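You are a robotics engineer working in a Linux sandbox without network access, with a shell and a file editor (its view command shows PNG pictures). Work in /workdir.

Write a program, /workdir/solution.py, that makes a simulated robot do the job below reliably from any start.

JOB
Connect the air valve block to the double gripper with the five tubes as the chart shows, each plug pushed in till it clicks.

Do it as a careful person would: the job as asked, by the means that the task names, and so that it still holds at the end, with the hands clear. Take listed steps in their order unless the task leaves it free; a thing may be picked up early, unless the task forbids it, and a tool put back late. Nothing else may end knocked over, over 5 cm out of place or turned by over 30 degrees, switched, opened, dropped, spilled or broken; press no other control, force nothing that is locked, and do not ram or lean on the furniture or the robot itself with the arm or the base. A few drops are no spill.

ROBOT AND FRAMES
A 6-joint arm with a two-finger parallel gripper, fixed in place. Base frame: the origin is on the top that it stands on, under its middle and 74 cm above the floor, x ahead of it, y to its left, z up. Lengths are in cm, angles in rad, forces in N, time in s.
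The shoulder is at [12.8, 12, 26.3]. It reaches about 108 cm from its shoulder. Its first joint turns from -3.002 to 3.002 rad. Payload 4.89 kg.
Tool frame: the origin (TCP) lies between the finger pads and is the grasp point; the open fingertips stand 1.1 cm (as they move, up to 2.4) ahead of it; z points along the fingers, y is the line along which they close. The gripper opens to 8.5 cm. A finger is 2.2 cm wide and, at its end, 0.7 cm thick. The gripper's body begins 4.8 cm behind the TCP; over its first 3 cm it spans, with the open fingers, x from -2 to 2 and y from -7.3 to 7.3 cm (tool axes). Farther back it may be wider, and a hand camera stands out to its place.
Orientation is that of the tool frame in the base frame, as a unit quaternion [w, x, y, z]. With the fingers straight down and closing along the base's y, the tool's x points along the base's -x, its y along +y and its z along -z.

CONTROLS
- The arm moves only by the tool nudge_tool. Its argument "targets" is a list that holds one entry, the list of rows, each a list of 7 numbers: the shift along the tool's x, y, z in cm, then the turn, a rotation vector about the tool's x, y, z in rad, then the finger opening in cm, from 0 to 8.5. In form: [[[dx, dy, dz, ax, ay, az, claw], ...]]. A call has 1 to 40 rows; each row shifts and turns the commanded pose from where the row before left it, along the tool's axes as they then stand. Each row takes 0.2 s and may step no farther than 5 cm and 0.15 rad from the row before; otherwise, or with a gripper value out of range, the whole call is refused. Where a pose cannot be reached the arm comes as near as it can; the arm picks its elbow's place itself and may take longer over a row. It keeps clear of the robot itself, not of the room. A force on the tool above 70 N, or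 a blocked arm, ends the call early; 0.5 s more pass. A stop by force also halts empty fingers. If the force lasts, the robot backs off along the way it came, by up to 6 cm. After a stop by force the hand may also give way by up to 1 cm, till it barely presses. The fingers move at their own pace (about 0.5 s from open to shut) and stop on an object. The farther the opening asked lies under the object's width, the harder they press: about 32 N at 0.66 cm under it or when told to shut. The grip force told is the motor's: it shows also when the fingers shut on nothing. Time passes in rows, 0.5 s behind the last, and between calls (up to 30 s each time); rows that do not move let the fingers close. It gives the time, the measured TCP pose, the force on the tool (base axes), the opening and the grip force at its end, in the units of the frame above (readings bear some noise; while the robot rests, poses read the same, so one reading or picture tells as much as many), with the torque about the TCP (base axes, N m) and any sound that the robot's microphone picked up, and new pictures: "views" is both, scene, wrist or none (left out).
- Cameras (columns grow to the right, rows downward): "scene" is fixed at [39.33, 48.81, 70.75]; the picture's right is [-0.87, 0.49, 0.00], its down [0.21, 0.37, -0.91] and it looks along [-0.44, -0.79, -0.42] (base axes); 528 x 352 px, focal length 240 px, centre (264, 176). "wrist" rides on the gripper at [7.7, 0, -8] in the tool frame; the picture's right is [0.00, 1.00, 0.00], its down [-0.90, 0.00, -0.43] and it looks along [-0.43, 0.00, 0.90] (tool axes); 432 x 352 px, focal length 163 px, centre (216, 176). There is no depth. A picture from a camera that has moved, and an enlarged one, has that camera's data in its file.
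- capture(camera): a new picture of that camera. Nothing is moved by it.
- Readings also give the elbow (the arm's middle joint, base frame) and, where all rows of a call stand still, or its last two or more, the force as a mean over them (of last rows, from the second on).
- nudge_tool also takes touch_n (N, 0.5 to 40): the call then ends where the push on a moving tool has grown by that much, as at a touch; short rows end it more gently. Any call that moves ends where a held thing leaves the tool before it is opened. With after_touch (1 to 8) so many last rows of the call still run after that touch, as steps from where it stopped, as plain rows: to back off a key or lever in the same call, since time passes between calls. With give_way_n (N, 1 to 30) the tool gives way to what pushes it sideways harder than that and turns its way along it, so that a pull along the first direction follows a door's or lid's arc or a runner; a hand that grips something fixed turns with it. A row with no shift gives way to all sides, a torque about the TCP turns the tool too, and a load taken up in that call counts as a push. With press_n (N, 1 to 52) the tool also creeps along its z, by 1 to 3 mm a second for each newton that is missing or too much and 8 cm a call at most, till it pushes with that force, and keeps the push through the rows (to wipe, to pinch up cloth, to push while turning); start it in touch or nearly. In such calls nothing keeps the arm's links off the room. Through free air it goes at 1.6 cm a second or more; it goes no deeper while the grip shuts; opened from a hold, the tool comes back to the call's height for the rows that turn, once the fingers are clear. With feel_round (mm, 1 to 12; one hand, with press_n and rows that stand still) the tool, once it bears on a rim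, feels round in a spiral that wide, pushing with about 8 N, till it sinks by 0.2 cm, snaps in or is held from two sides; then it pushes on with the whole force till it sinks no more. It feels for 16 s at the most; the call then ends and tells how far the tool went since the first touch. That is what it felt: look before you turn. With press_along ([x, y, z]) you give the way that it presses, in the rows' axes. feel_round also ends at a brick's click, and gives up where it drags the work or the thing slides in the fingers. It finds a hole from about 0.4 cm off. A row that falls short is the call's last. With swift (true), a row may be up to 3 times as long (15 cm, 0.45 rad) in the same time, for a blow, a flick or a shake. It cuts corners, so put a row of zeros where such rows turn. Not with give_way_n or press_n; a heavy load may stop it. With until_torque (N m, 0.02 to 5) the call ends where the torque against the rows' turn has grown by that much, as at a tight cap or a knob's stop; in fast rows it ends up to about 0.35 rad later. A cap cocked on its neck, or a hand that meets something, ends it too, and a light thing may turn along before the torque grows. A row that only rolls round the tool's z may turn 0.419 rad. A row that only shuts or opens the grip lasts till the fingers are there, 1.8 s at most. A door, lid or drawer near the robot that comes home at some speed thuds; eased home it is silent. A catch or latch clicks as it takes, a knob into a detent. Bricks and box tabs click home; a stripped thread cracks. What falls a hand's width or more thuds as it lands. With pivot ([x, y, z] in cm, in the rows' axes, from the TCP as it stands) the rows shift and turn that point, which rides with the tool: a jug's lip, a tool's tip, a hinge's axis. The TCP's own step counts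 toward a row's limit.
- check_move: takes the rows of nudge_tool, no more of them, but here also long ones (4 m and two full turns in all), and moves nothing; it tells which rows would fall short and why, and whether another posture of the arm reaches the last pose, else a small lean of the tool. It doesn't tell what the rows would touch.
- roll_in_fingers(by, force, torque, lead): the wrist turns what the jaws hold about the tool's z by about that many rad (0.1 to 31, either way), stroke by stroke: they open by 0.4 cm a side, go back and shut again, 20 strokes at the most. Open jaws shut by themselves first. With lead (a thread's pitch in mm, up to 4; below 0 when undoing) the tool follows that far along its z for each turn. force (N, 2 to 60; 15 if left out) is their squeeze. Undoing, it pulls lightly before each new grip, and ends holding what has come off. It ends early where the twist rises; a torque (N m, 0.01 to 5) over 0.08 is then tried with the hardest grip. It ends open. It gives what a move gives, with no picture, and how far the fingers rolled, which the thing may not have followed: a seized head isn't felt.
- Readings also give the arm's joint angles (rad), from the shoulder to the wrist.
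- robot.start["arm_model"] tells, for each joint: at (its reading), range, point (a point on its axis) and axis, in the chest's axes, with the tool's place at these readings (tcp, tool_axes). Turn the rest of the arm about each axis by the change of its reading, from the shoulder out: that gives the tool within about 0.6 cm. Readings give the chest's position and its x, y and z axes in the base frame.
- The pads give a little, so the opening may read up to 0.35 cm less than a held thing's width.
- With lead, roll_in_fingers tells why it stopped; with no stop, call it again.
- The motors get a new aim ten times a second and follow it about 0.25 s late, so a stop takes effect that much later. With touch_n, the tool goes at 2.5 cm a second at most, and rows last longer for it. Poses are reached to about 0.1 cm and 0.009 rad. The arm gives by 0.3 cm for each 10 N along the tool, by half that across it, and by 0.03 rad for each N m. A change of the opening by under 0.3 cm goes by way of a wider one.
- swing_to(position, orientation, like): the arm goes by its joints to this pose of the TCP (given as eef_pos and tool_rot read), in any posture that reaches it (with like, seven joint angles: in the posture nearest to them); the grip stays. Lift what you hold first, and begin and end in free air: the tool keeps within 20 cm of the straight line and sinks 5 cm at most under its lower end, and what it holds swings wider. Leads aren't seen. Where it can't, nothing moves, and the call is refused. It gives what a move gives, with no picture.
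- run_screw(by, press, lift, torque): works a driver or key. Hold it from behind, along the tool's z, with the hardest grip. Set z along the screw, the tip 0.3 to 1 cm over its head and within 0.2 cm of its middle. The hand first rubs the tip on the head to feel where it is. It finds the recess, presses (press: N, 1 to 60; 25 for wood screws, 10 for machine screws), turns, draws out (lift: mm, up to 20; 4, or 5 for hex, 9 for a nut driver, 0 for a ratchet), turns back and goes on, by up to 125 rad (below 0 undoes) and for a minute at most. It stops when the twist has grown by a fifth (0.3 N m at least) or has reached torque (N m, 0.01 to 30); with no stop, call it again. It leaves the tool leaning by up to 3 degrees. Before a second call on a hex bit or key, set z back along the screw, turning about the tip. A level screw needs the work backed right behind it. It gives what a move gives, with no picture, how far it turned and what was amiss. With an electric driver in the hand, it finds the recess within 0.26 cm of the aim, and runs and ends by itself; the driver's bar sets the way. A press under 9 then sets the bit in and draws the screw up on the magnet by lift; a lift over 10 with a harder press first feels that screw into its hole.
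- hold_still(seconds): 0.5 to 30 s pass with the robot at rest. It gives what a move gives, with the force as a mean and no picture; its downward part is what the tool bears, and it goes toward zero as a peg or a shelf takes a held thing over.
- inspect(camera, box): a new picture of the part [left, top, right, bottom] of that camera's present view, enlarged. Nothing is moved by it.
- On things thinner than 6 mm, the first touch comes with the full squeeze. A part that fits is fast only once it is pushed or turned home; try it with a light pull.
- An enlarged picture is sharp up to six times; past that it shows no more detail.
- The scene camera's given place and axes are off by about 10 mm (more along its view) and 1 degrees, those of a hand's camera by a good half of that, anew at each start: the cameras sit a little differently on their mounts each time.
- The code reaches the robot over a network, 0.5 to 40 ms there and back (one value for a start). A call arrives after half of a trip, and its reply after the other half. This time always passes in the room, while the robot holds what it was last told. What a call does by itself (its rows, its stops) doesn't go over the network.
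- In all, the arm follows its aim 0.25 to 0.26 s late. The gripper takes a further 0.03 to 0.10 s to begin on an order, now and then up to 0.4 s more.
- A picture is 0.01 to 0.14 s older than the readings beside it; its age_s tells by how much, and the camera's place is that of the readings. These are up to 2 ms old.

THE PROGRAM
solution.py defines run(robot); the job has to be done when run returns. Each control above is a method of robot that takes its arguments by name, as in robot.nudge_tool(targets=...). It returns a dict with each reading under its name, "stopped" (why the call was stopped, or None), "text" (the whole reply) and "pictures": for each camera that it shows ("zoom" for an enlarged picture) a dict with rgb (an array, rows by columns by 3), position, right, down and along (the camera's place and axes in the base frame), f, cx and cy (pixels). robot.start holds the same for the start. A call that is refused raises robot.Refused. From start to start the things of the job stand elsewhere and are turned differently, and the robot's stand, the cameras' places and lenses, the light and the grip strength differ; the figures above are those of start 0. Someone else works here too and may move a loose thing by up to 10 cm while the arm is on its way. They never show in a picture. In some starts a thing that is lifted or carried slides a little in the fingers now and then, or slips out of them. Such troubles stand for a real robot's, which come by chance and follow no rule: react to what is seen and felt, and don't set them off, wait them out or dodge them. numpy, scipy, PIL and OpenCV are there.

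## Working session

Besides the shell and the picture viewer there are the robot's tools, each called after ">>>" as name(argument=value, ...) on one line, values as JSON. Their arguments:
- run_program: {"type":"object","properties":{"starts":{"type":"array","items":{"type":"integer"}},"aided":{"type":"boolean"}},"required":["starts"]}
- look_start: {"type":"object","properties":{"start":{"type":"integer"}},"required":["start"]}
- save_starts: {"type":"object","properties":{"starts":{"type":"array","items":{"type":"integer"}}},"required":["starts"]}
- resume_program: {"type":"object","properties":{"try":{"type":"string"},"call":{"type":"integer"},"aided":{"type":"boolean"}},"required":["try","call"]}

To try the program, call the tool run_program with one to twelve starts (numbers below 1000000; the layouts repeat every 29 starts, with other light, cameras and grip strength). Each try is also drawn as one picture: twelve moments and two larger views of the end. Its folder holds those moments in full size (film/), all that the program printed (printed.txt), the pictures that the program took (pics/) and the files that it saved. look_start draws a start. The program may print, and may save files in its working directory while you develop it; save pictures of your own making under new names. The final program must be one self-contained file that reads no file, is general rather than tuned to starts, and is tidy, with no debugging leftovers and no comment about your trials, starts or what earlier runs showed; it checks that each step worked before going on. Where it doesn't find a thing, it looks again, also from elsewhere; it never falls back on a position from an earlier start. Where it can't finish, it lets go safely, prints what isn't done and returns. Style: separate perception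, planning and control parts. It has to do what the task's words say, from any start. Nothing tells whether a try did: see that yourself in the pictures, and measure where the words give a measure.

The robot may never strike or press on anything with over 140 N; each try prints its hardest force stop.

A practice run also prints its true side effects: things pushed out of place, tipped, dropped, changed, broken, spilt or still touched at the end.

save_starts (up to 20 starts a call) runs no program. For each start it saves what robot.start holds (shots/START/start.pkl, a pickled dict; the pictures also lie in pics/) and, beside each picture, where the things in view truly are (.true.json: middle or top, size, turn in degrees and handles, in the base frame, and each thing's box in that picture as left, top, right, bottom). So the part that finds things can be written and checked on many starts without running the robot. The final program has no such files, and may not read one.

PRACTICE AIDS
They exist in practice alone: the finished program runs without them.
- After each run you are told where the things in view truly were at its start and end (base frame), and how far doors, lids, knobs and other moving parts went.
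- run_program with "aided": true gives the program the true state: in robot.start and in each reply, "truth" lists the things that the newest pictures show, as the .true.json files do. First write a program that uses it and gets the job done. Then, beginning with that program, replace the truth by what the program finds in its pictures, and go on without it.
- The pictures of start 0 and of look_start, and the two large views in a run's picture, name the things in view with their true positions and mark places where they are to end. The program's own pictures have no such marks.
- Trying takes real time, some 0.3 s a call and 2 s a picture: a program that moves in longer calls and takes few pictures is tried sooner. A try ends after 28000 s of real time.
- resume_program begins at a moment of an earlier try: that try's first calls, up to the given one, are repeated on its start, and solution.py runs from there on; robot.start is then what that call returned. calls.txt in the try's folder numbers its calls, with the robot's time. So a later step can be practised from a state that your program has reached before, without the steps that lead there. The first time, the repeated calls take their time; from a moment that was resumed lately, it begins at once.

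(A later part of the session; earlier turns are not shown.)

```bash
cd /workdir; cat src/g_job.py
```

```text
def frame_between(left, right):
    return Frame((left.origin + right.origin) / 2, bearing(right.origin - left.origin) - np.pi / 2)


class Scout:
    """Takes the camera to where it can see what is asked for."""

    def __init__(self, arm):
        self.arm, self.cell = arm, arm.cell
        self.work = None

    def look_from_above(self, frame, out, along, height, reach):
        """A view of the table round a place, this far in 'out' and 'along'; None if the camera cannot get there."""
        target = frame.point(out, along, 0)
        for offset, turn in itertools.product(((0, 0), (5, 0), (5, -8 * np.sign(along))), (np.pi, np.pi / 2, -np.pi / 2)):
            if self.arm.aim(frame.point(out + offset[0], along + offset[1], height), target, facing=frame.angle + turn):
                return self.arm.look(frame.point(*combinations(out + np.array([-1, 1]) * reach[0], along + np.array([-1, 1]) * reach[1]), 0))
        return None

    def wide_views(self):
        """Yields views of the surroundings: the scene camera's, then more and more of the hand's as it turns on the spot."""
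        arm, views = self.arm, []
        yield arm.tiles("scene", (0, 1))
        above = shifted(arm.commanded * [1, 1, 1, 1, 0, 0], max(44 - arm.position[2], 0) * UP)
        for turn in np.pi / 3 * np.array([0, 1, 2, -1, -2, 3]):
            if arm.travel(self.cell.kinematics.unwind(above + [0, 0, 0, turn, 0, 0])):
                views += arm.tiles("wrist", (0,))
                yield views

    def find_tubes(self):
        """Finds the tubes and looks at them from above.  Returns a guess of the work's frame."""
        base = self.cell.kinematics.base
        self.cell.set_unexplored()
        for views in self.wide_views():
            guess = frame_from_tubes(Survey(views, self.cell.stand, (-110, 110), (-110, 110), [], scale=5, gain=2.0), base)
            if guess:
                views = filter(None, [self.look_from_above(guess, 11, along, 48, (22, 28)) for along in (18, -18)])
                guess = frame_from_tubes(Survey(views, guess, (-25, 45), (-60, 60), [], scale=6, gain=1.5), base)
            if guess:
                return guess
        raise Failure("the tubes are not found")

    def find_blocks(self, guess):
        """The two blocks from left to right, roughly placed."""
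        self.cell.set_guess(guess)
        blocks = []
        for along, out, height in (-15, 27, 25), (15, 27, 25), (0, 30, 28), (-28, 24, 27), (28, 24, 27), (-12, 22, 28), (12, 22, 28):
            if self.arm.aim(guess.point(out, 0.7 * along, height), guess.point(0, along, PORT_HEIGHT), sides=(-1, 1)):
                view = self.arm.look(guess.point(0, [along - 19, along + 19], PORT_HEIGHT))
                for block in map(block_at, rows_of_ports(view, guess)):
                    if all(np.linalg.norm(block.origin - known.origin) > 1.5 * BLOCK_HALF for known in blocks):
                        blocks.append(block)
            if len(blocks) == 2:
                return sorted(blocks, key=lambda block: block.origin @ guess.along)
        raise Failure("the two blocks are not found")

    def measure_blocks(self, blocks):
        """Measures the blocks and the camera's mount from several sides.  Returns the valve block, then the gripper's."""
        self.cell.set_blocks(frame_between(*blocks), blocks, [VALVES + DOUBLE_GRIPPER] * 2)
        pictures = []
        for offset in (0, 0, 0), (2, -3, 2), (3, 3, -1):
            for n, side, eye in (0, 1, (14, 7, 19)), (1, 1, (13, -8, 17)), (1, -1, (17, 4, 19)), (0, -1, (12, -3, 15)):
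                block = blocks[n]
                if self.arm.aim(block.point(*np.add(eye, offset)), block.point(0, 0, PORT_HEIGHT), sides=(side,)):
                    pictures.append(self.arm.look(block.point(0, *combinations((-11.5, 11.5), (2, 9)))).picture)
            fitted, mount, errors = adjust(pictures, blocks)
            ink = [lettering([View(picture, mount) for picture in pictures], block) for block in fitted]
            if sum(len(misfit) >= 8 and misfit.max() < 0.07 for misfit in errors) >= 4 and min(ink) < 0.1 < max(ink) - 0.05:
                self.arm.mount, self.work = mount, frame_between(*fitted)
                return fitted if ink[0] < ink[1] else fitted[::-1]
        raise Failure("the ports cannot be measured")

    def read_chart(self):
        """The colours of the valve block's ports and of the gripper's ports, once two views agree on them."""
        readings = []
        for eye, target in (-15, -18), (-8, -18), (-22, -18), (10, 15), (0, 15), (-25, -40), (-15, -40):
            if self.arm.aim(self.work.point(14, eye, 34), self.work.point(-25, target, 13)):
                view = self.arm.look(self.work.point(-25, *combinations((target - 28, target + 28), (-5, 27))))
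                reading = read_chart(view, self.work)
                if reading and reading in readings:
                    return reading
                readings.append(reading)
        raise Failure("the chart cannot be read")

    def explore(self):
        """Finds the blocks and reads the chart.  Returns the tubes' ends."""
        valves, gripper = self.measure_blocks(self.find_blocks(self.find_tubes()))
        self.cell.set_blocks(self.work, [valves, gripper], [VALVES, DOUBLE_GRIPPER])
        valve_colours, gripper_colours = self.read_chart()
        ends = []
        for colour in COLOURS:
            first, second = valve_colours.index(colour), gripper_colours.index(colour)
            pair = (End(colour, valves, valves.ports()[first], f"port {first + 1} of the valve block"),
                    End(colour, gripper, gripper.ports()[second], f"port {second + 1} of the gripper"))
            pair[0].other, pair[1].other = pair[1], pair[0]
            ends += pair
        return ends

    def survey(self, out=11, alongs=(-32, 0, 32), views=()):
        """Maps the table from a row of places, beginning on the side where the hand is, and from earlier views."""
        alongs = sorted(alongs, reverse=bool(self.work.local(self.arm.position)[1] > 0))
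        views = [*views, *(self.look_from_above(self.work, out, along, 32, (15, 19)) for along in alongs)]
        return Survey(filter(None, views), self.work, (-10, 27), (-54, 54), self.cell.hiding)

    def look_closely(self, end):
        """Measures an end's plug from nearby.  Returns a map of what lies round it."""
        out, along, _ = self.work.local(end.plug.centre)
        view = self.look_from_above(self.work, out, along, 20, (6, 7))
        if view is None:
            raise Failure(f"the {end.colour} plug cannot be looked at")
        survey = Survey([view], self.work, (out - 7, out + 7), (along - 7, along + 7), self.cell.hiding, scale=14)
        plugs = survey.plugs(end.colour)
        if not plugs:
            raise Failure(f"the {end.colour} plug is not where it was seen")
        plug = min(plugs, key=lambda plug: np.linalg.norm(plug.centre - end.plug.centre))
        end.plug, support = fit_plug(view, plug, [0.35 * plug.axis, 0.3 * plug.across], [0.2 * plug.across])
        if support < 0.3:
            raise Failure(f"the {end.colour} plug is not clearly seen")
        return survey

    def empty_ports(self, ends):
        """Looks at both blocks.  Returns the ends whose ports show no plug."""
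        empty = []
        for block in ends[0].block, ends[1].block:
            if not any(self.arm.aim(block.point(*eye), block.point(0, 0, PORT_HEIGHT), sides=(1, -1)) for eye in ((15, 0, 24), (19, 0, 28))):
                raise Failure("the ports cannot be looked at")
            view = self.arm.look(block.point(0, *combinations((-11.5, 11.5), (0, 9))))
            empty += [end for end in ends if end.block is block and not shows_plug(view, block, end.port)]
        return empty


class Fitter:
    """Takes plugs and tubes in hand, lays them down and pushes plugs home."""

    def __init__(self, arm, scout, planner):
        self.arm, self.cell, self.scout, self.planner = arm, arm.cell, scout, planner
        self.taken_at = None

    def holds(self, width=2 * BODY_RADIUS):
        return self.arm.opening == 0 and abs(self.arm.width - width) < 0.3

    def let_go(self, opening=2.4, height=5.0):
        """Opens the fingers a little and draws them out, back along their length and then up."""
        arm = self.arm
        self.cell.set_load()
        arm.grip(opening)
        back = shifted(arm.commanded, -2.5 * arm.axes[:, 2])
        arm.move(back, drawn_back(back, height), step=1.5)

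    def close_on(self, pose, opening):
        """Comes down on a thing that lies on the table and shuts the fingers."""
        arm, above = self.arm, 1.8
        arm.go(drawn_back(pose, 7), opening)
        if arm.lower(drawn_back(pose, above)) < 0.5:
            arm.settle(drawn_back(pose, above))
            free = arm.force[2]
            if arm.lower(drawn_back(arm.commanded, -above)) < 0.6 and arm.force[2] - free < 2.5:
                arm.settle(pose)
            if arm.position[2] - pose[2] < 0.22:
                arm.grip(0)
                self.taken_at = pose
                return
        arm.move(drawn_back(arm.commanded, 6), step=1.5)
        raise Failure("the fingers have met something on the way down")

    def take(self, end, *kinds):
        """Takes an end's plug with a grip of the first kind that is free.  Returns the grip and the plug in the tool frame."""
        around = self.scout.look_closely(end)
        choice = next(filter(None, (self.planner.grasp(around, end, grips) for grips in kinds)), None)
        if choice is None:
            raise Failure(f"the {end.colour} plug does not lie free")
        grip, pose = choice
        end.failed.append(grip.style)
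        self.close_on(pose, grip.opening)
        if not self.holds(grip.width):
            self.let_go(grip.opening)
            raise Failure(f"the fingers have not shut on the {end.colour} plug")
        held = grip.held(end.colour)
        self.cell.set_load(held, end.anchor, TUBE_LENGTH + 3)
        return grip, held

    def carry(self, goal, height):
        """Lifts what the fingers hold to a height, then takes it to a pose."""
        arm = self.arm
        rise = height + tip_reach(0) - arm.commanded[2]
        if rise > 0 and not arm.move(drawn_back(arm.commanded, rise), rest=1, touch_n=SNAG_FORCE):
            raise Failure("lifting was cut short")
        arm.go(goal, touch_n=SNAG_FORCE)

    def put_down(self, goal):
        """Lays what the fingers hold on the table at a pose, and lets go."""
        self.cell.set_load()
        self.arm.lower(shifted(goal, 0.1 * UP), 5)
        self.let_go()

    def recover(self):
        """Empties the hand after a failed step: what it still holds goes back to where it was taken."""
        arm = self.arm
        self.cell.set_load()
        if arm.opening == 0 and arm.width > 0.1:
            with contextlib.suppress(Failure):
                arm.go(drawn_back(self.taken_at, 4), touch_n=SNAG_FORCE)
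                self.put_down(self.taken_at)
        if arm.opening == 0:
            self.let_go()

    def lay_aside(self, end, held, survey):
        goal = self.planner.laying_pose(survey, end, held, self.arm.commanded)
        self.carry(drawn_back(goal, 6), 6)
        self.put_down(goal)
        end.failed.clear()

    def move(self, end, survey):
        """Lays an end's plug where it can be taken to its port."""
        self.lay_aside(end, self.take(end, MOVING_GRIPS)[1], survey)

    def drag(self, end, survey):
        """Draws a plug that cannot be taken into the open, by its tube."""
        pose, point, lever = self.planner.pinch(survey, end)
        end.pinched.append(point)
        goal = self.planner.drag_goal(survey, end, pose, point, lever)
        self.close_on(pose, PINCH_OPENING)
        self.cell.set_load(None, end.anchor, TUBE_LENGTH + 3 - np.linalg.norm(lever))
        if not 0.1 < self.arm.width < 1.0:
            self.let_go(PINCH_OPENING)
            raise Failure(f"the fingers have not shut on the {end.colour} tube")
        self.carry(drawn_back(goal, 5), 5)
        self.put_down(goal)
        end.failed.clear()

    def connect(self, end, survey):
        """Takes an end's plug to its port and pushes it home; if it does not lie well for that, lays it anew."""
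        arm = self.arm
        grip, held = self.take(end, DOCKING_GRIPS, MOVING_GRIPS)
        if grip not in DOCKING_GRIPS:
            return self.lay_aside(end, held, survey)
        self.carry(shifted(docking_pose(held, end, 3, arm.commanded), 4 * UP), 8)
        self.cell.set_load()
        if not self.push_home(end, held):
            arm.move(docking_pose(held, end, 3, arm.commanded), step=0.5, touch_n=25)
            if not self.holds():
                raise Failure(f"the {end.colour} plug has left the fingers")
            if self.gap(end, held) > -0.5:
                self.lay_aside(end, held, survey)
                raise Failure(f"the plug has not clicked into {end.name}")
        end.seated = True
        self.let_go(2.5)

    def gap(self, end, held):
        """How far the tip of the held plug is in front of its port."""
        return (held.in_base(self.arm.pose).tip - end.port) @ end.block.out

    def push_home(self, end, held):
        """Pushes the held plug into its port.  True once it has clicked and stands a light pull."""
        arm, out = self.arm, end.block.out
        ready = docking_pose(held, end, 0.7, arm.commanded)
        if not arm.move(docking_pose(held, end, 2.5, arm.commanded), ready, step=0.8, rest=2, touch_n=8):
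            return False
        arm.settle(ready, 0.04)
        slack = arm.force @ out
        arm.shift(-1.5 * out, step=0.15, rest=2, touch_n=12)
        if self.gap(end, held) > -0.45:
            arm.feel_for_hole(held.axis, 0.6)
        clicked = arm.heard("snap", "click")
        while not clicked and self.holds() and arm.force @ out - slack < 28 and self.gap(end, held) > -2.6:
            arm.shift(-0.25 * out, rest=2)
            clicked = arm.heard("snap", "click")
        return clicked and self.stands_pull(end, held, slack)

    def stands_pull(self, end, held, slack):
        """Pulls lightly at a plug in its port, then eases off.  True if it has stayed."""
        arm, out, seated = self.arm, end.block.out, self.gap(end, held)
        while self.gap(end, held) < seated + 0.6:
            pull = slack - arm.force @ out
            if pull > 6.5:
                arm.shift(-pull / ARM_STIFFNESS * out, rest=1)
                return True
            arm.shift(max(8 - pull, 3) / ARM_STIFFNESS * out, rest=3)
        return False


class Job:
    """Works through the ends, one step after each survey of the table."""

    MOST_STEPS, MOST_MISSES = 45, 8

    def __init__(self, robot):
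        self.arm = Arm(robot, Workcell(robot.start))
        self.scout = Scout(self.arm)
        self.ends = self.scout.explore()
        self.planner = Planner(self.arm.cell, self.scout.work, self.ends)
        self.fitter = Fitter(self.arm, self.scout, self.planner)

    def open_ends(self):
        return [end for end in self.ends if not end.seated]

    def step(self):
        """Takes the next step.  True once all plugs are seen to sit in their ports."""
        if not self.open_ends():
            for end in self.scout.empty_ports(self.ends):
                end.seated = False
            return not self.open_ends()
        self.arm.cell.set_seated([end for end in self.ends if end.seated])
        survey = self.scout.survey()
        self.planner.assign(survey)
        if not all(end.plug for end in self.open_ends()):
            survey = self.scout.survey(0, (-36, 36), survey.views)
            self.planner.assign(survey)
        end, step = self.planner.choose(survey)
        end.turns += 1
        end.misses += 1
        getattr(self.fitter, step)(end, survey)
        end.misses = 0
        return False

    def work(self):
        """Steps on till the job is done or hopeless.  The hand ends empty and clear of the work."""
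        for _ in range(self.MOST_STEPS):
            try:
                if self.step():
                    return
            except Failure as failure:
                print(f"Trying again: {failure}.")
                self.fitter.recover()
            if min((end.misses for end in self.open_ends()), default=0) >= self.MOST_MISSES:
                break
        self.scout.look_from_above(self.scout.work, 11, 0, 36, (15, 19))


def run(robot):
    try:
        job = Job(robot)
    except Failure as failure:
        print(f"No tube is connected: {failure}.")
        return
    with contextlib.suppress(Failure):
        job.work()
    for end in job.open_ends():
        print(f"Not done: the {end.colour} tube is not connected to {end.name}.")
    if not job.open_ends():
        print("All five tubes are connected.")
```

```bash
cd /workdir; cat src/d_cell.py src/e_plan.py
```

```text
class Workcell:
    """What the arm must keep clear of, and routes that do so."""

    def __init__(self, start):
        self.kinematics = Kinematics(start)
        self.stand = Frame(np.array(start["chest position"]) * [1, 1, 0], bearing(start["chest axes"][0]))
        self.boxes, self.hiding, self.seated = [], [], []
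        self.outward = np.zeros(3)
        self.load = np.zeros((0, 4))
        self.leash = np.zeros(3), np.inf
        camera = start["pictures"]["wrist"]
        w, x, y, z = start["tool_rot"]
        axes = Rotation.from_quat([x, y, z, w]).as_matrix()
        self.eye_in_tool = (np.array(camera["position"]) - start["eef_pos"]) @ axes
        self.camera_tilt = float(np.arccos(camera["along"] @ axes[:, 2]))

    def set_unexplored(self):
        """Before anything is found, everything up to the chart's height counts as occupied."""
        self.boxes = [(self.stand, (-200, -200, 0), (200, 200, 27))]

    def set_guess(self, work):
        self.boxes = [(work, (-60, -80, 0), (9, 80, 22)), (work, (-60, -80, 0), (-10, 80, 27))]
        self.outward = work.out

    def set_blocks(self, work, blocks, tops):
        """'tops' gives the boxes that stand on each block."""
        self.boxes = [(self.stand, (-16, -21.5, 0), (16, 12.5, 10.2))]
        body = (-BLOCK_DEPTH, -BLOCK_HALF, 0), (0, BLOCK_HALF, BLOCK_HEIGHT)
        foot = (-BLOCK_DEPTH, -BLOCK_HALF - 1.9, 0), (0.2, BLOCK_HALF + 1.9, 0.55)
        self.boxes += [(block, *box) for block, top in zip(blocks, tops) for box in (body, foot, *top)]
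        self.hiding = [(frame, np.array(low) - 0.2, np.array(high) + 0.15) for frame, low, high in self.boxes]
        self.boxes += [(work, (-60, -60, 0), (front, 20, height)) for front, height in ((-20, 27), (-16, 20), (-11, 12))]
        self.outward = work.out

    def set_seated(self, ends):
        """Takes account of the plugs of these ends, which stand out from their ports."""
        box = (0, -BODY_RADIUS, -BODY_RADIUS), (4, BODY_RADIUS, BODY_RADIUS)
        self.seated = [(Frame(end.port, end.block.angle), *box) for end in ends]

    def set_load(self, held=None, anchor=None, length=np.inf):
        """Takes account of a plug in the hand, and of a tube that ties the hand to an anchor."""
        self.load = np.array([[*held.tip, STEM_RADIUS]]) if held else np.zeros((0, 4))
        self.leash = (np.zeros(3), np.inf) if anchor is None else (anchor, length)

    def distance(self, points):
        """How far points are from the fixed things on the table."""
        nearest, columns = np.inf, points.reshape(-1, 3).T
        for frame, low, high in self.boxes + self.seated:
            middle, half = np.add(high, low) / 2 + frame.origin @ frame.axes, np.subtract(high, low) / 2
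            beyond = np.abs(frame.axes.T @ columns - middle[:, None]) - half[:, None]
            nearest = np.minimum(nearest, np.sqrt((np.maximum(beyond, 0) ** 2).sum(0)) + np.minimum(beyond.max(0), 0))
        return nearest.reshape(points.shape[:-1])

    def margin(self, poses, opening):
        """For each pose the room (cm) left round the hand and arm; negative where it cannot be taken."""
        poses = np.atleast_2d(poses)
        joints, slack, links, link_radii = self.kinematics.solve(poses)
        spheres = np.concatenate([hand_spheres(opening), self.load])
        hand = poses[:, None, :3] + spheres[:, :3] @ tool_axes(poses).transpose(0, 2, 1)
        bulky = spheres[:, 3] > 1.2
        body = np.concatenate([hand[:, bulky], links[:, -8:]], 1)
        body_radii = np.r_[spheres[bulky, 3], link_radii[-8:]]
        column = self.kinematics.base + np.outer([-16, -8, 0], UP)
        trunk = np.concatenate([links[:, :7], np.broadcast_to(column, (len(poses), 3, 3))], 1)
        trunk_radii = np.r_[link_radii[:7], 8.0, 7.0, 7.0]

        def gap(first, first_radii, second, second_radii):
            apart = np.sqrt(sum((first[:, :, None, n] - second[:, None, :, n]) ** 2 for n in range(3)))
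            return (apart - first_radii[:, None] - second_radii).min((1, 2))

        room = np.min([
            (self.distance(hand) - spheres[:, 3]).min(1),
            (self.distance(links[:, 7:17]) - link_radii[7:17]).min(1) - 2.6,
            (self.distance(links[:, 17:]) - link_radii[17:]).min(1) - 1.0,
            (hand[:, bulky, 2] - spheres[bulky, 3]).min(1),
            (links[..., 2] - link_radii).min(1) - 3.0,
            4 * gap(np.concatenate([body, links[:, 14:21]], 1), np.r_[body_radii, link_radii[14:21]], trunk, trunk_radii) - 3,
            4 * gap(hand[:, bulky], spheres[bulky, 3], links[:, 7:17], link_radii[7:17]) - 1,
            50 * (slack - 0.035),
            self.leash[1] - np.linalg.norm(poses[:, :3] - self.leash[0], axis=1)], axis=0)
        wound = np.abs(joints[:, 0] - joints[:, 5] - poses[:, 3]) > np.pi / 2
        return np.where(wound, -100.0, room)

    def route(self, start, goal, opening, room=1.0):
        """Via poses from start to goal, the goal included; None if no way is found."""
        ends = self.margin([start, goal], opening)
        if ends[1] < 0:
            return None
        inward = heading(bearing(self.kinematics.base - goal[:3]))
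        top = max(start[2], goal[2])
        detours = [[shifted(pose, offset + (top + rise - pose[2]) * UP) for pose in (start, goal)]
                   for offset in (0 * UP, 6 * self.outward, 14 * self.outward, 8 * inward) for rise in (0, 5, 11, 18, 26)]
        for vias in [[], *detours]:
            stops = [start, *vias, goal]
            path = np.concatenate([interpolate(a, b, 1.5, 0.08) for a, b in zip(stops, stops[1:])])
            from_ends = np.linalg.norm(path[:, None, :3] - np.array([start[:3], goal[:3]]), axis=2)
            needed = np.maximum(ends - 0.15 + 0.1 * from_ends, np.minimum(ends - 0.15 + 0.3 * from_ends, 0))
            needed = np.minimum(room, needed.min(1))
            if (self.margin(path, opening) >= needed).all():
                return stops[1:]
        return None

    def view_poses(self, eye, target, facing=None, sides=(1, -1)):
        """Poses that put the camera at 'eye' with the target in the part of its picture above the fingers."""
        toward = target - eye
        facing = bearing(toward) if facing is None else facing
        slant = np.arctan2(toward @ heading(facing), -toward[2])
        for side, above in itertools.product(sides, (0.35, 0.2, 0.5)):
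            yaw = facing + (np.pi if side > 0 else 0.0)
            yield self.kinematics.unwind(pose_placing(self.eye_in_tool, eye, yaw, self.camera_tilt + side * slant - above))


@dataclass(eq=False)
class End:
    """One end of a tube, and the port that it belongs in."""
    colour: str
    block: Block
    port: np.ndarray
    name: str
    other: "End" = field(default=None, repr=False)
    plug: Plug = None
    seated: bool = False
    misses: int = 0     # failed tries since the plug was last moved
    turns: int = 0      # all tries
    pinched: list = field(default_factory=list)     # where the tube has been pinched
    failed: list = field(default_factory=list)      # grips that have failed since the plug was last moved

    @property
    def anchor(self):
        return self.other.port if self.other.seated else None


@dataclass(frozen=True)
class Grip:
    """A way to take a lying plug."""
    side: int       # 1: the camera is over the stem, -1: over the tube
    rake: float     # how far the fingers point the way of the stem
    place: float    # where on the plug the middle of the fingertips lies
    roll: float     # how far the hand is tilted about the plug's axis
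    depth: float    # how far the fingertips reach past the plug's axis
    opening: float

    @property
    def width(self):
        return 2 * (BODY_RADIUS if abs(self.place) < BODY_HALF else STEM_RADIUS)

    @property
    def style(self):
        return self.side, self.rake, self.place, self.roll

    def held(self, colour):
        """The plug in the tool frame."""
        sine, cosine = np.sin(self.rake), np.cos(self.rake)
        forward, down = np.array([self.side * cosine, 0, sine]), np.array([-self.side * sine, 0, cosine])
        return Plug(colour, tip_reach(0) * UP - self.place * forward + (FINGER_HALF * abs(sine) - self.depth) * down, forward)

    def pose(self, plug):
        yaw = bearing(plug.axis) + (np.pi if self.side > 0 else 0.0)
        return pose_placing(self.held(plug.colour).centre, plug.centre, yaw, self.side * self.rake, self.roll)

    def hindrance(self, ahead, aside, tall):
        """How many of these points round the plug, of these heights, the fingers would meet."""
        rake, half = abs(self.rake), FINGER_HALF * np.cos(self.rake)
        from_heel = np.copysign(1, self.rake) * (ahead - self.place) + half
        rise = np.maximum(from_heel * np.tan(rake), -from_heel / np.tan(rake + 0.1))
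        sag = self.side * aside * np.tan(self.roll)
        underside = BODY_RADIUS - self.depth + np.maximum(rise - 0.05, 0) - sag
        reach = (self.opening / 2 + FINGER_THICK) * np.cos(self.roll) + 0.03 + (sag > 0) * tall * abs(np.tan(self.roll))
        brushed = 0.2 * (self.opening < self.width + 0.5)       # round things give way to a finger that only grazes them
        if self.width < 1 and self.depth < 0.25:                # fingers that stay this high may press a tube down
            tall = np.where(tall < 1, 2 * TUBE_RADIUS, tall)
        return np.sum((from_heel < 2 * half + 0.1) & (np.abs(aside) < reach - brushed) & (underside < tall))


def make_grips(styles, tilts, openings):
    """Grips for each side, rake and place, with each size of roll, either way, and its depth."""
    return [Grip(*style, roll, depth, opening) for size, depth in tilts for roll in sorted({size, -size})
            for opening in openings for style in styles]


def both_sides(*styles):
    return [(side, *style) for style in styles for side in (-1, 1)]


TILTS = [(0, 0.55), (0.1, 0.42), (0.2, 0.33), (0, 0.24), (0.3, 0.26)]
DOCKING_GRIPS = make_grips([(-1, 0.25, -0.15), (1, 0.62, 0.05), (1, 0.72, 0.1), (-1, 0.45, -0.1)], TILTS, (2.6, 2.0, 1.7))
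MOVING_GRIPS = (make_grips(both_sides((0, 0), (0.25, 0), (-0.25, 0), (0.5, 0), (-0.5, 0)), TILTS, (2.6, 2.0, 1.7))
                + make_grips(both_sides((0, 2.5), (0, -2.42), (0.25, 2.65), (-0.25, -2.55)), [(0, 0.4), (0, 0.22), (0.2, 0.3), (0.4, 0.2)], (1.5, 1.05))
                + make_grips(both_sides((0, 0), (0.2, -0.3), (-0.2, 0.3)), [(0.4, 0.16), (0.5, 0.07)], (2.0, 1.7)))


def drawn_back(pose, distance):
    """A grasping pose drawn back from the table, the way that its fingers are tilted."""
    roll = pose[..., 5:]
    return shifted(pose, distance * (np.cos(roll) * UP - np.sin(roll) * heading(pose[..., 3] + np.pi / 2)))


def level_pose(held, place, direction, like, roll=0.0):
    """The pose, with a yaw near that of 'like', that holds a plug level with its middle at a place."""
    side = np.sign(held.axis[0])
    yaw = like[..., 3] + wrap(bearing(direction) + (np.pi if side > 0 else 0.0) - like[..., 3])
    return pose_placing(held.centre, place, yaw, side * np.arctan2(held.axis[2], abs(held.axis[0])), roll)


def docking_pose(held, end, gap, like):
    """The pose that holds a plug square to its port, with its tip a gap in front of it."""
    return level_pose(held, end.port + (gap + STEM_TIP) * end.block.out, -end.block.out, like)


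class Planner:
    """Chooses what to do next, where to take hold, and where to lay things down."""

    def __init__(self, cell, work, ends):
        self.cell, self.work, self.ends = cell, work, ends

    def along(self, point):
        return self.work.local(point)[..., 1]

    def assign(self, survey):
        """Gives each unseated end its plug: the left plug of a tube goes to the left port."""
        for end in self.ends:
            end.plug = None
        for colour in COLOURS:
            ends = sorted((end for end in self.ends if end.colour == colour and not end.seated), key=lambda end: self.along(end.port))
            plugs = [plug for plug in survey.plugs(colour) if self.lies_loose(plug, survey)][:len(ends)]
            if len(plugs) == 1:
                ends = [min(ends, key=lambda end: np.linalg.norm(end.port - plugs[0].centre))]
            for end, plug in zip(ends, sorted(plugs, key=lambda plug: self.along(plug.centre))):
                end.plug = plug

    def lies_loose(self, plug, survey):
        """Whether what looks like a lying plug is one, and neither a part of a block nor a plug in its port."""
        if any(end.block.local(plug.centre)[0] < 0.3 and abs(end.block.local(plug.centre)[1]) < BLOCK_HALF + 3 for end in self.ends):
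            return False
        sight = unit(survey.eyes[survey.cells(plug.centre)] - plug.centre)
        return not any(np.linalg.norm(np.cross(end.port + 1.5 * end.block.out - plug.centre, sight)) < 1.8
                       for end in self.ends if end.seated and plug.colour in (end.colour, "black"))

    def overhang(self, end, points):
        """How likely it is that this end's tube, once plugged in, arches over each of the points."""
        out = self.work.local(points)[..., 0]
        inward = (self.along(points) - self.along(end.port)) * np.sign(self.along(end.other.port) - self.along(end.port))
        arch = (inward > -3.5) & (inward < 3.5 + 0.25 * out)
        bow = (inward > 0) & (np.abs(self.along(points)) < 22) & (out > 14)
        return np.maximum(arch, 0.4 * bow)

    def next_step(self, survey, end):
        """Whether to 'connect' an end, to 'move' its plug first, or to 'drag' it clear by its tube."""
        if end.plug and end.misses < 2 and self.grasp(survey, end, DOCKING_GRIPS):
            return "connect"
        if end.plug and end.misses % 4 < 3 and self.grasp(survey, end, MOVING_GRIPS):
            return "move"
        return "drag"

    def crowds(self, survey, end, other):
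        """Whether an end's tube lies close to another end's plug, not far from its own."""
        near = np.linalg.norm(survey.places([end.colour]) - other.plug.centre, axis=1) < 2.8
        return end.colour != other.colour and near.sum() > 0.3 * survey.scale ** 2 and np.linalg.norm(end.plug.centre - other.plug.centre) < 22

    def may_fall(self, survey, end):
        """Whether an end's tube reaches the table's edge, and this end would be the one to slide off."""
        points = survey.tube(end.colour)[0]
        at_edge = (self.work.local(points)[:, 0] > 15) & (survey.inland[survey.cells(points)] < 1.0)
        limit = 3.0 if end.other.seated else survey.inland[survey.cells(end.other.plug.centre)] if end.other.plug else np.inf
        return at_edge.sum() >= 3 and survey.inland[survey.cells(end.plug.centre)] <= limit

    def choose(self, survey):
        """The next end to work on, and the step to take.

        Plugs that lie in front of the ports come first, since the connected tubes will arch over them."""
        steps = {end: self.next_step(survey, end) for end in self.ends if not end.seated}
        lying = [end for end in steps if end.plug]
        stuck = [end for end in lying if steps[end] == "drag"]
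        all_tied = all(end.other.seated for end in steps)
        options = []
        for end, step in steps.items():
            cost = 3.0 * end.misses + 0.7 * end.turns
            if end.plug is None:
                options.append((cost + 25, end, step))
                continue
            offside = abs(self.along(end.plug.centre))
            in_the_way = end.turns < 2 and any(self.crowds(survey, end, other) for other in stuck)
            urgent = offside < 28 or in_the_way
            cost += 0.02 * offside + 10 * (not urgent) - 12 * self.may_fall(survey, end)
            if step == "connect":
                covers = sum(self.overhang(end, other.plug.centre) for other in lying if other is not end)
                closes_early = end.other.seated and not all_tied
                options.append((cost + 1 + 6 * covers + 1.5 * closes_early, end, step))
                if in_the_way or (urgent and end.turns == 0):
                    options.append((cost + (2.8 if in_the_way else 6), end, "move"))
            else:
                options.append((cost + 2 * (not urgent) + 3.5 * (step == "drag"), end, step))
        return min(options, key=lambda option: option[0])[1:]

    def tube_top(self, colour, points):
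        """How high a tube's top lies at these points: it rises towards its plugs."""
        nearest = np.full(len(points), np.inf)
        for end in self.ends:
            if end.plug and end.colour == colour:
                nearest = np.minimum(nearest, np.linalg.norm(points - end.plug.centre, axis=1))
        return np.interp(nearest, (3, 14), (BODY_RADIUS + TUBE_RADIUS, 2.4 * TUBE_RADIUS))

    def obstacles(self, survey, end):
        """What lies round an end's plug: how far ahead and aside, and how tall."""
        plug, parts = end.plug, []
        for colour in COLOURS:
            if colour != end.colour:
                places = survey.places([colour])
                ahead, aside = ((places - plug.centre) @ np.array([plug.axis, plug.across]).T).T
                covers = np.sum((np.abs(ahead) < 1.0) & (np.abs(aside) < 0.4)) > 0.12 * survey.scale ** 2
                beside = covers | (np.abs(aside) > (0.95 if colour == "black" else 0.75))
                tall = np.maximum(self.tube_top(colour, places), covers * 2 * (BODY_RADIUS + TUBE_RADIUS))
                parts.append((ahead[beside], aside[beside], tall[beside]))
        for other in self.ends:
            if other.plug and other is not end:
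                ahead, aside = ((other.plug.footprint() - plug.centre) @ np.array([plug.axis, plug.across]).T).T
                parts.append((ahead, aside, np.full(len(ahead), 2 * BODY_RADIUS)))
        obstacles = np.concatenate(parts, axis=1)
        return obstacles[:, np.hypot(*obstacles[:2]) < 6]

    def grasp(self, survey, end, grips):
        """The first of these grips that is free for an end's plug, with its pose; None if there is none."""
        obstacles = self.obstacles(survey, end)
        free = (grip for grip in grips if grip.style not in end.failed and grip.hindrance(*obstacles) <= 0.06 * survey.scale ** 2)
        for grip in free:
            pose = self.cell.kinematics.unwind(grip.pose(end.plug))
            if self.room_to_take(grip, pose) > 0.15 and (grips is not DOCKING_GRIPS or self.can_dock(end, grip, pose)):
                return grip, pose
        return None

    def room(self, stages, opening):
        """The least room for the arm over these stages, each a pose or an array of poses."""
        return self.cell.margin(np.reshape(stages, (-1, 6)), opening).reshape(len(stages), -1).min(0)

    def room_to_take(self, grip, pose):
        return self.room([drawn_back(pose, distance) for distance in (0, 2, 4.5, 7)], grip.opening)

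    def can_dock(self, end, grip, pose):
        return self.room([docking_pose(grip.held(end.colour), end, gap, pose) for gap in (-1.4, 4)], grip.opening) > 0.15

    def lying_cost(self, survey, end, centres, axes):
        """How badly an end's plug would lie at each of these places; 100 or more where it must not lie."""
        clearance = survey.clearance([colour for colour in COLOURS if colour != end.colour])
        room = np.min([clearance[survey.cells(centres + ahead * axes)] + spare
                       for ahead, spare in ((-1.3, 0), (0, 0), (1, 0), (2.6, 1))], axis=0)
        inland = survey.inland[survey.cells(centres)]
        cost = 3 * np.maximum(2.4 - room, 0) ** 2 + 0.5 * np.maximum(6 - inland, 0) + 100 * (inland < 3)
        cost += 2 * np.max([self.overhang(other, centres) for other in self.ends if other is not end], axis=0)
        cost += 0.25 * np.maximum(26 - np.abs(self.along(centres)), 0)
        trail = centres[:, None] - np.arange(3, 14, 2)[:, None] * axes[:, None]
        for other in self.ends:
            if other.plug and other.colour != end.colour:
                cost += 0.8 * np.maximum(3.0 - np.linalg.norm(trail - other.plug.centre, axis=2).min(1), 0) ** 2
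        if end.other.seated:
            cost += 100 * (np.linalg.norm(centres - end.anchor - 6 * self.work.out, axis=1) > TUBE_LENGTH - 7)
        elif end.other.plug:
            pull = np.maximum(np.linalg.norm(centres - end.other.plug.centre, axis=1) - TUBE_LENGTH - 3, 0)
            cost += 0.1 * pull + 0.3 * np.maximum(26 - abs(self.along(end.other.plug.centre)) + pull, 0)
        return cost

    def laying_pose(self, survey, end, held, pose):
        """Where to lay down the plug that the hand holds at this pose, so that it can be taken to its port."""
        outward = np.sign(self.along(end.port) - self.along(end.other.port))
        out, along = combinations(np.arange(4, 22, 0.5), np.arange(-12, 44, 1.5))
        centres = self.work.point(out, outward * along, BODY_RADIUS)
        axes = np.tile(outward * self.work.along, (len(centres), 1))
        way = self.work.local(centres) - self.work.local(held.in_base(pose).centre)
        cost = self.lying_cost(survey, end, centres, axes) + np.abs(way) @ (0.2, 0.08, 0) + 5 * (np.hypot(*way.T[:2]) < 1.5)
        goals = np.array([level_pose(held, centres, axes, pose, roll) for roll in (0, pose[5])])
        free = np.array([self.room([poses, drawn_back(poses, 6)], 2.6) > 0.5 for poses in goals])
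        cost += 1.0 * ~free[0] + 100 * ~free.any(0)
        best = np.argsort(cost)[:200]
        cost = cost[best] + self.docking_cost(end, centres[best], self.work.angle + outward * np.pi / 2)
        if cost.min() >= 100:
            raise Failure(f"there is no place to lay the plug for {end.name}")
        place = best[cost.argmin()]
        return goals[free[:, place].argmax(), place]

    def docking_cost(self, end, centres, angle):
        """How awkward it is to take a plug from each of these places to its port, even if it springs round a little."""
        costs = np.full((2, len(centres)), 10.0)
        for cost, spring in zip(costs, (-0.2, 0.2)):
            plugs = Plug(end.colour, centres, np.tile(heading(angle + spring), (len(centres), 1)))
            for grip in (grip for grip in DOCKING_GRIPS if grip.opening > 2 and grip.rake in (0.25, 0.62) and grip.depth > 0.25):
                poses = self.cell.kinematics.unwind(grip.pose(plugs))
                usable = (self.room_to_take(grip, poses) > 0.8) & self.can_dock(end, grip, poses)
                cost[usable] = np.minimum(cost[usable], 10 * grip.roll ** 2)
        return costs.sum(0)

    def pinch(self, survey, end):
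        """A pose that pinches the tube near an end, and the way from there to that end."""
        points, bearings = survey.tube(end.colour)
        far_end = end.other.plug.centre if end.other.plug else end.other.port
        if len(points) < 10:
            raise Failure(f"the {end.colour} tube is not seen")
        from_far_end = np.linalg.norm(points - far_end, axis=1)
        tail = end.plug.centre if end.plug else points[np.argsort(from_far_end)[-3]]
        length = np.linalg.norm(points - tail, axis=1)
        lying = (from_far_end > 18) | (length < 10) | (not end.other.seated)
        n, skew, flip, lean = combinations(np.flatnonzero(lying & (length > 3.5) & (length < 48)),
                                           (0, 0.3, -0.3, 0.6, -0.6), (0, np.pi), (0, 0.15, -0.15, 0.3, -0.3, 0.45, -0.45))
        if not len(n):
            raise Failure(f"the {end.colour} tube is not seen near its end")
        yaw = bearings[n] + skew + flip
        clearance = survey.clearance([colour for colour in COLOURS if colour != end.colour])
        room = np.min([clearance[survey.cells(points[n] + ahead * heading(yaw) + aside * heading(yaw + np.pi / 2))]
                       for ahead in (-0.8, 0, 0.8) for aside in np.linspace(-1.4, 1.4, 7)], axis=0)
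        cost = 0.15 * length[n] + 6 * (length[n] > STIFF_LENGTH) + 2 * np.abs(skew) + 3 * np.abs(lean) + 8 * np.maximum(0.6 - room, 0)
        cost += 3 * np.any([np.linalg.norm(points[n] - tried, axis=1) < 2 for tried in [tail, *end.pinched]], axis=0)
        corner = np.column_stack([-np.clip(4 * lean, -0.7, 0.7), 0 * lean, np.full(len(n), tip_reach(0))])
        lowest = 0.07 + (FINGER_HALF - np.abs(corner[:, 0])) * np.abs(np.sin(lean))
        poses = self.cell.kinematics.unwind(pose_placing(corner, points[n] + np.outer(lowest - TUBE_RADIUS, UP), yaw, lean))
        room = self.room([poses, shifted(poses, 4 * UP)], PINCH_OPENING)
        cost += 2 * np.maximum(0.8 - room, 0) + 100 * (room < 0.05)
        if not np.any(cost < 100):
            raise Failure(f"the {end.colour} tube cannot be reached")
        best = cost.argmin()
        return poses[best], points[n[best]], (tail - points[n[best]]) * [1, 1, 0]

    def drag_goal(self, survey, end, pose, point, lever):
        """Where to lay a pinched tube, so that the plug at the end of the lever comes to lie clear."""
        length = np.linalg.norm(lever)
        if end.plug and length <= STIFF_LENGTH:
            axis = heading(pose[3]) * np.sign(heading(pose[3]) @ lever)
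            held = Plug(end.colour, point + length * axis + (BODY_RADIUS - TUBE_RADIUS) * UP, axis).in_tool(pose)
            return self.laying_pose(survey, end, held, pose)

        # From farther off, the plug is towed straight towards the fingers.
        places = self.work.point(*combinations(np.arange(6, 15.5, 1.0), self.along(point) + np.arange(-21, 22, 1.5)), TUBE_RADIUS)
        back = point + lever - places
        apart = np.linalg.norm(back, axis=1)
        axes = back / apart[:, None]
        plugs = places + length * axes
        cost = 0.3 * self.lying_cost(survey, end, plugs, axes) + np.maximum(7 - self.work.local(plugs)[:, 0], 0)
        cost += 0.1 * np.linalg.norm(places - point, axis=1) + 2 * np.maximum(length + (6 if end.plug else 12) - apart, 0)
        turn = np.clip(wrap(bearing(axes) - bearing(lever)), -0.4, 0.4)
        goals = pose_placing((point - pose[:3]) @ tool_axes(pose), places + 0.3 * UP, pose[3] + turn, pose[4])
        cost += 100 * (self.room([goals, shifted(goals, 6 * UP)], PINCH_OPENING) < 0.5)
        if end.other.seated:
            cost += 100 * (np.linalg.norm(places - end.anchor, axis=1) > TUBE_LENGTH - length - 2)
        if cost.min() >= 100:
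            raise Failure(f"there is no way to draw the {end.colour} tube clear")
        return goals[cost.argmin()]
```

```bash
cd /workdir; cat dev/trace.py dev/brief.py dev/steps.py dev/pc.py; ls runs | tail -14; python3 dev/brief.py 023_start71
```

```text
# ---- development tracing
import functools,pickle,time,traceback
np.set_printoptions(precision=2,suppress=True,linewidth=200)
G={'calls':0,'pics':0}
_print=print;_log=open('trace.txt','w')
def print(*a,**k): k.pop('flush',0);_print(*a,**k,file=_log,flush=True)
Job.MOST_STEPS=30
def _fmt(v):
    w=G.get('work')
    if isinstance(v,End): return '%s%d'%(v.colour,v.name.endswith('gripper'))+(' @%s %.2f'%(w.local(v.plug.centre)[:2],wrap(bearing(v.plug.axis)-w.angle)) if v.plug and not v.seated else '')
    if isinstance(v,Grip): return 'G(%d %.2f %.1f %.2f %.1f%s)'%(v.side,v.rake,v.roll,v.depth,v.opening,' STEM' if v.place>2 else ' COLLAR' if v.place<-2 else '')
    if isinstance(v,np.ndarray) and v.shape==(6,) and w: return str(np.r_[w.local(v[:3]),v[3]-w.angle,v[4:]])
    if isinstance(v,(tuple,list)) and len(v)<5: return ' '.join(_fmt(x) for x in v)
    if isinstance(v,(Survey,Plug,View,list)): return ''
    if isinstance(v,Frame): return '%s %.3f'%(v.origin[:2],v.angle)
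    if isinstance(v,float): return '%.2f'%v
    return str(v)
def _wrap(cls,name,args=True,state=False):
    f=getattr(cls,name)
    @functools.wraps(f)
    def g(self,*a,**k):
        r=f(self,*a,**k);arm=G['arm']
        print('[%d %.0fs] %s %s -> %s'%(G['calls'],arm.reply['clock'],name,_fmt(a) if args else '',_fmt(r)),('w %.2f F %s'%(arm.width,arm.force@G['work'].axes) if state else ''),flush=True)
        return r
    setattr(cls,name,g)
class _Robot:
    def __init__(s,r): s.r=r;s.start=r.start;s.Refused=r.Refused
    def __getattr__(s,n):
        def f(**k):
            G['calls']+=1;r=getattr(s.r,n)(**k);G['last_reply']=r;G['pics']+=len(r.get('pictures') or {})
            if n=='nudge_tool':
                h=[l for l in r['text'].splitlines() if l.startswith('heard')]
                if 'out of reach' in r['text']: print('   OUT',[l[:200] for l in r['text'].splitlines() if 'out of reach' in l])
                if r['stopped'] or h: print('     [%d]'%G['calls'],str(r['stopped'])[:90] if r['stopped'] else '',*h)
            return r
        return f
_ai=Arm.__init__
def _ainit(s,*a): _ai(s,*a);G['arm']=s
Arm.__init__=_ainit
_pi=Planner.__init__
def _pinit(s,*a): _pi(s,*a);G['work']=s.work;G['planner']=s
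Planner.__init__=_pinit
_ch=Planner.choose
def _choose(s,survey):
    G['n']=G.get('n',0)+1;st=G['arm'].robot.start
    pickle.dump(dict(pics=[v.picture for v in survey.views],mount=G['arm'].mount,ends=[dict(colour=e.colour,block=(e.block.origin,e.block.angle,e.block.port_height),port=e.port,name=e.name,seated=e.seated,misses=e.misses,turns=e.turns,pinched=e.pinched,failed=e.failed) for e in s.ends],start={k:v for k,v in st.items() if k!='truth'},call=G['calls'],pose=G['arm'].commanded),open('s%02d.pkl'%G['n'],'wb'))
    r=_ch(s,survey);print('== step',G['n'],'[%d %.0fs]'%(G['calls'],G['arm'].reply['clock']),_fmt(r),'| unseen',[_fmt(e) for e in s.ends if not e.seated and not e.plug],flush=True);return r
Planner.choose=_choose
_pg=Planner.grasp
def _grasp(s,survey,*a):
    r=_pg(s,survey,*a)
    if survey.scale>10: print('   grasp',_fmt(a[0]),_fmt(r))
    return r
Planner.grasp=_grasp
for c,n,a,st in ((Scout,'find_tubes',0,0),(Scout,'measure_blocks',0,0),(Scout,'read_chart',0,0),(Planner,'pinch',0,0),(Planner,'drag_goal',0,0),(Planner,'laying_pose',0,0),(Fitter,'close_on',0,1),(Fitter,'stands_pull',0,1),(Fitter,'push_home',0,1),(Arm,'feel_for_hole',0,1),(Scout,'empty_ports',0,0)): _wrap(c,n,a,st)
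_gap=Fitter.gap
def _g(s,*a):
    r=_gap(s,*a);t='(%.2f %.0fN)'%(r,s.arm.force@a[0].block.out)
    if G.get('last')!=t: print(t,end='')
    G['last']=t;return r
Fitter.gap=_g
_ph=Fitter.push_home
def _push(s,end,held):
    arm=s.arm;arm.move(docking_pose(held,end,2.5,arm.commanded),step=0.8,rest=2,touch_n=8);p=held.in_base(arm.pose)
    G['last_reply']=None;v=arm.look(p.centre+3.2*np.array(list(itertools.product((-1,1),repeat=3)))*.8)
    T=[t for t in (G['last_reply'].get('truth') or []) if t['name']==end.colour+' tube plug'];t=min(T,key=lambda t:np.linalg.norm(t['centre']-p.centre)) if T else None
    d=t and (np.array(t['centre'])-p.centre-.45*p.axis)@np.column_stack([p.axis,p.across,UP])
    print('   inhand',d,t and t['tilt'],'w %.2f'%arm.width,arm.force@G['work'].axes)
    pickle.dump(dict(pic=v.picture,mount=arm.mount,held=vars(held),pose=arm.pose,truth=t,d=d),open('h%02d.pkl'%G['n'],'wb'))
    return _ph(s,end,held)
Fitter.push_home=_push
_mv=Arm.travel
def _move(s,goal,*a,**k):
    c=G['calls'];r=_mv(s,goal,*a,**k)
    if not r and G['calls']>c: print('   SHORT',s.pose-goal,s.force,s.reply['joint angles'])
    return r
Arm.travel=_move
_run=run
def run(robot):
    t=time.time()
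    try: _run(_Robot(robot))
    except Exception: _print(traceback.format_exc()[-700:]);print(traceback.format_exc())
    p=G.get('planner');_print('END seated',p and sum(e.seated for e in p.ends),'steps',G.get('n'),'calls',G['calls'],'pics',G['pics'],'clock',G['arm'].reply['clock'],'real %.0f'%(time.time()-t))
import sys,re,glob
for run in sys.argv[1:]:
    print('#####',run)
    t=open(glob.glob(f'/workdir/runs/{run}/**/trace.txt',recursive=True)[0]).read()
    for part in t.split('== step ')[1:]:
        L=part.splitlines();h=re.sub(r' \| unseen \[\]','',L[0]);h=re.sub(r'\[(\d+) \d+s\]',r'[\1]',h);x=[]
        for l in L[1:]:
            if 'Trying again' in l or 'Stopped' in l or 'Not ' in l: x.append('!'+l.split(": ",1)[1].replace("the fingers have ","").replace(" on the way down","")[:50])
            elif 'stopped' in l or 'ended' in l: x.append('{'+re.sub(r'\s+',' ',l)[-200:].replace("the force on the tool changed by as much as was asked","touch").split("; the comm")[0].replace("stopped in ","")[:60]+'}')
            elif 'inhand' in l and '[' in l:
                d=[float(v) for v in l.split('[')[1].split(']')[0].split()]
                if max(map(abs,d))>.17: x.append('SLID'+l.split('inhand')[1].split('w ')[0])
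            elif '   grasp' in l and 'G(' in l and (' 0.0 0.55 2.6' not in l): x.append(re.search(r'G\(.*\)',l).group(0))
            elif 'SHORT' in l: x.append(l[:60])
            elif 'empty_ports' in l: x.append('check'+l.split('->')[1])
            elif 'thud' in l: x.append('THUD')
            elif 'feel_for' in l: x.append('feel')
            elif 'laying_pose' in l or 'drag_goal' in l: x.append('to'+str([round(float(v)) for v in re.findall(r'-?\d+\.\d*',l.split('->')[1])[:2]]))
            elif '] pinch' in l: x.append('at'+str([round(float(v)) for v in re.findall(r'-?\d+\.\d*',l.split('->')[1])[:2]]))
        print(re.sub(r'\s+',' ',h),*x)
from common import *
run=sys.argv[1];ns=[int(a) for a in sys.argv[2:]] or range(1,len(glob.glob(f'/workdir/runs/{run}/**/s[0-9]*.pkl',recursive=True))+1)
ims=[]
for n in ns:
    D=pickle.load(open(glob.glob(f'/workdir/runs/{run}/**/s%02d.pkl'%n,recursive=True)[0],'rb'));E=D['ends']
    B=[Block(*E[i]['block']) for i in (0,1)];B.sort(key=lambda b:b.origin@B[0].along if 0 else b.origin@heading(E[0]['block'][1]+np.pi/2));work=frame_between(*B);im=ortho([View(p,D['mount']) for p in D['pics']],work,7 if len(ns)>4 else 13)
    cv2.putText(im,str(n),(5,20),0,.7,(255,0,255),2);ims.append(im)
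tile(ims,2 if len(ns)>4 else 1)
from common import *
def picfile(run,call):
    L=[int(l.split()[0]) for l in open(f'/workdir/runs/{run}/calls.txt') if 'inspect' in l]
    F=sorted(glob.glob(f'/workdir/runs/{run}/pics/*_zoom.png'),key=lambda f:int(f.split('/')[-1].split('_')[0]))
    assert len(L)==len(F),(len(L),len(F));return F[min(range(len(L)),key=lambda i:abs(L[i]-call))]
if __name__=='__main__':
    a=sys.argv[1:];tile([np.array(Image.open(picfile(r,int(c))).convert('RGB')) for r,c in zip(a[::2],a[1::2])],2 if len(a)<=8 else 3)
022_start61
022_start77
023_start58
023_start59
023_start60
023_start63
023_start65
023_start66
023_start69
023_start71
023_start73
023_start74
023_start75
023_start90
##### 023_start71
1 [34] yellow0 @[ 2.67 -15.52] -1.57 move G(-1 0.00 -0.4 0.20 1.1 COLLAR) to[15, -25]
2 [55] blue1 @[ 3.17 19.16] 1.57 move G(1 0.25 -0.3 0.26 2.0) { [63] row 6: touch} to[8, 26]
3 [77] black0 @[ 6.39 -22.68] -1.57 connect
4 [109] green1 @[13.58 25.45] 1.40 connect G(1 0.62 0.1 0.42 2.6)
5 [140] red0 @[ 2.77 -26.45] -1.75 connect to[18, -28] { [153] row 16: touch}
6 [161] blue1 @[ 7.04 26.99] 1.75 connect G(1 0.62 -0.2 0.33 1.7)
7 [196] yellow0 @[ 15.26 -27.24] -1.40 connect { [215] row 10: touch} {(-0.16 0N) [216] row 3: it sank and bears again, or is held } feel
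8 [229] red0 @[ 18.93 -27.54] -1.40 connect
9 [261] green0 @[ 12.19 -31.06] -1.57 connect G(-1 0.25 0.0 0.55 1.7)
10 [297] red1 @[11.3 31.25] 1.40 connect G(1 0.62 -0.2 0.33 2.6)
11 [333] blue0 @[ 9.61 -32.2 ] -1.57 connect
12 [372] black1 @[17.89 41.31] 1.40 connect G(1 0.62 -0.1 0.42 2.6)
13 [407] yellow1 @[ 1.18 31.55] 2.09 move G(1 0.20 -0.5 0.07 2.0) { [415] row 6: touch} to[5, 32] { [420] row 1: touch} !lifting was cut short.
14 [431] yellow1 @[ 1.09 31.45] 2.09 move G(-1 0.20 0.5 0.07 2.0) { [440] row 6: touch} to[15, 32] { [445] row 1: touch} !lifting was cut short.
15 [455] yellow1 @[ 0.94 31.65] 2.09 drag at[10, 18] to[15, 12] { [464] row 2: touch} !a move was stopped in row 2: the force on the tool
16 [477] yellow1 @[ 1.09 31.45] 2.09 drag at[8, 20] to[15, 14] { [482] row 5: touch} !met something.
17 [491] yellow1 @[ 1.19 31.3 ] 2.09 drag at[8, 22] to[15, 21] { [500] row 1: touch} !a move was stopped in row 1: the force on the tool
18 [514] yellow1 @[ 0.2 30.51] 2.27 drag at[16, 8] to[15, -6] { [525] row 3: touch} !a move was stopped in row 3: the force on the tool { [526] row 2: the held thing left the tool}
19 [535] yellow1 @[ 0.39 29.12] 2.09 drag at[14, 9] to[15, -7] { [545] row 3: touch} !a move was stopped in row 3: the force on the tool
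20 [557] yellow1 @[ 0.79 29.12] 2.27 drag at[6, 22] to[13, 21] to[13, 21] { [568] row 4: touch} !a move was stopped in row 4: the force on the tool !the yellow tube is not connected to port 3 of the 
```

```bash
cd /workdir; sed -n '/== step 13/,/== step 16/p' $(find runs/023_start71 -name trace.txt) | cut -c1-260; cd dev; python3 steps.py 023_start71 1 13 20; sed -n '410,425p' ../runs/023_start71/calls.txt | cut -c1-300
```

```text
== step 13 [407 848s] yellow1 @[ 1.18 31.55] 2.09 move | unseen []
   grasp yellow1 @[ 1.12 31.49] 2.07 G(1 0.20 -0.5 0.07 2.0) [ 2.56 31.39  2.88 -1.07  0.2  -0.5 ]
     [415] stopped in row 6: the force on the tool changed by as much as was asked; the commanded pos
[419 878s] close_on  -> None w 1.18 F [2.59 2.27 8.92]
[419 878s] laying_pose  -> [ 5.21 32.22  2.88 -1.57  0.2  -0.5 ] 
     [420] stopped in row 1: the force on the tool changed by as much as was asked; the commanded pos
Trying again: lifting was cut short.
== step 14 [431 897s] yellow1 @[ 1.09 31.45] 2.09 move | unseen []
   grasp yellow1 @[ 1.04 31.37] 2.08 G(-1 0.20 0.5 0.07 2.0) [ 2.48 31.29  2.88  2.08 -0.2   0.5 ]
     [440] stopped in row 6: the force on the tool changed by as much as was asked; the commanded pos
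[444 929s] close_on  -> None w 1.28 F [2.88 1.66 8.12]
[444 929s] laying_pose  -> [15.   32.22  3.19  1.57 -0.2   0.  ] 
     [445] stopped in row 1: the force on the tool changed by as much as was asked; the commanded pos
Trying again: lifting was cut short.
== step 15 [455 952s] yellow1 @[ 0.94 31.65] 2.09 drag | unseen []
[455 952s] pinch  -> [ 9.62 18.09  2.71 -3.95 -0.3   0.  ] [38.88  2.29  0.2 ] [-15.68   3.46   0.  ] 
[455 952s] drag_goal  -> [15.03 12.09  3.01 -3.89 -0.3   0.  ] 
[462 974s] close_on  -> None w 0.33 F [0.42 0.06 0.6 ]
     [464] stopped in row 2: the force on the tool changed by as much as was asked; the commanded pos
Trying again: a move was stopped in row 2: the force on the tool changed by as much as was asked; the commanded pose now lies on the row's line, as far along as the tool got.
== step 16 [477 1002s] yellow1 @[ 1.09 31.45] 2.09 drag | unseen []
410 859.2 s inspect
411 866.7 s nudge_tool
412 867.8 s hold_still
413 871.1 s nudge_tool
414 872.0 s nudge_tool
415 873.8 s nudge_tool
416 874.7 s nudge_tool
417 875.6 s nudge_tool
418 876.5 s nudge_tool
419 877.5 s nudge_tool
420 881.6 s nudge_tool
421 883.0 s nudge_tool
422 884.7 s nudge_tool
423 888.0 s nudge_tool
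424 889.0 s hold_still
425 889.0 s inspect
```

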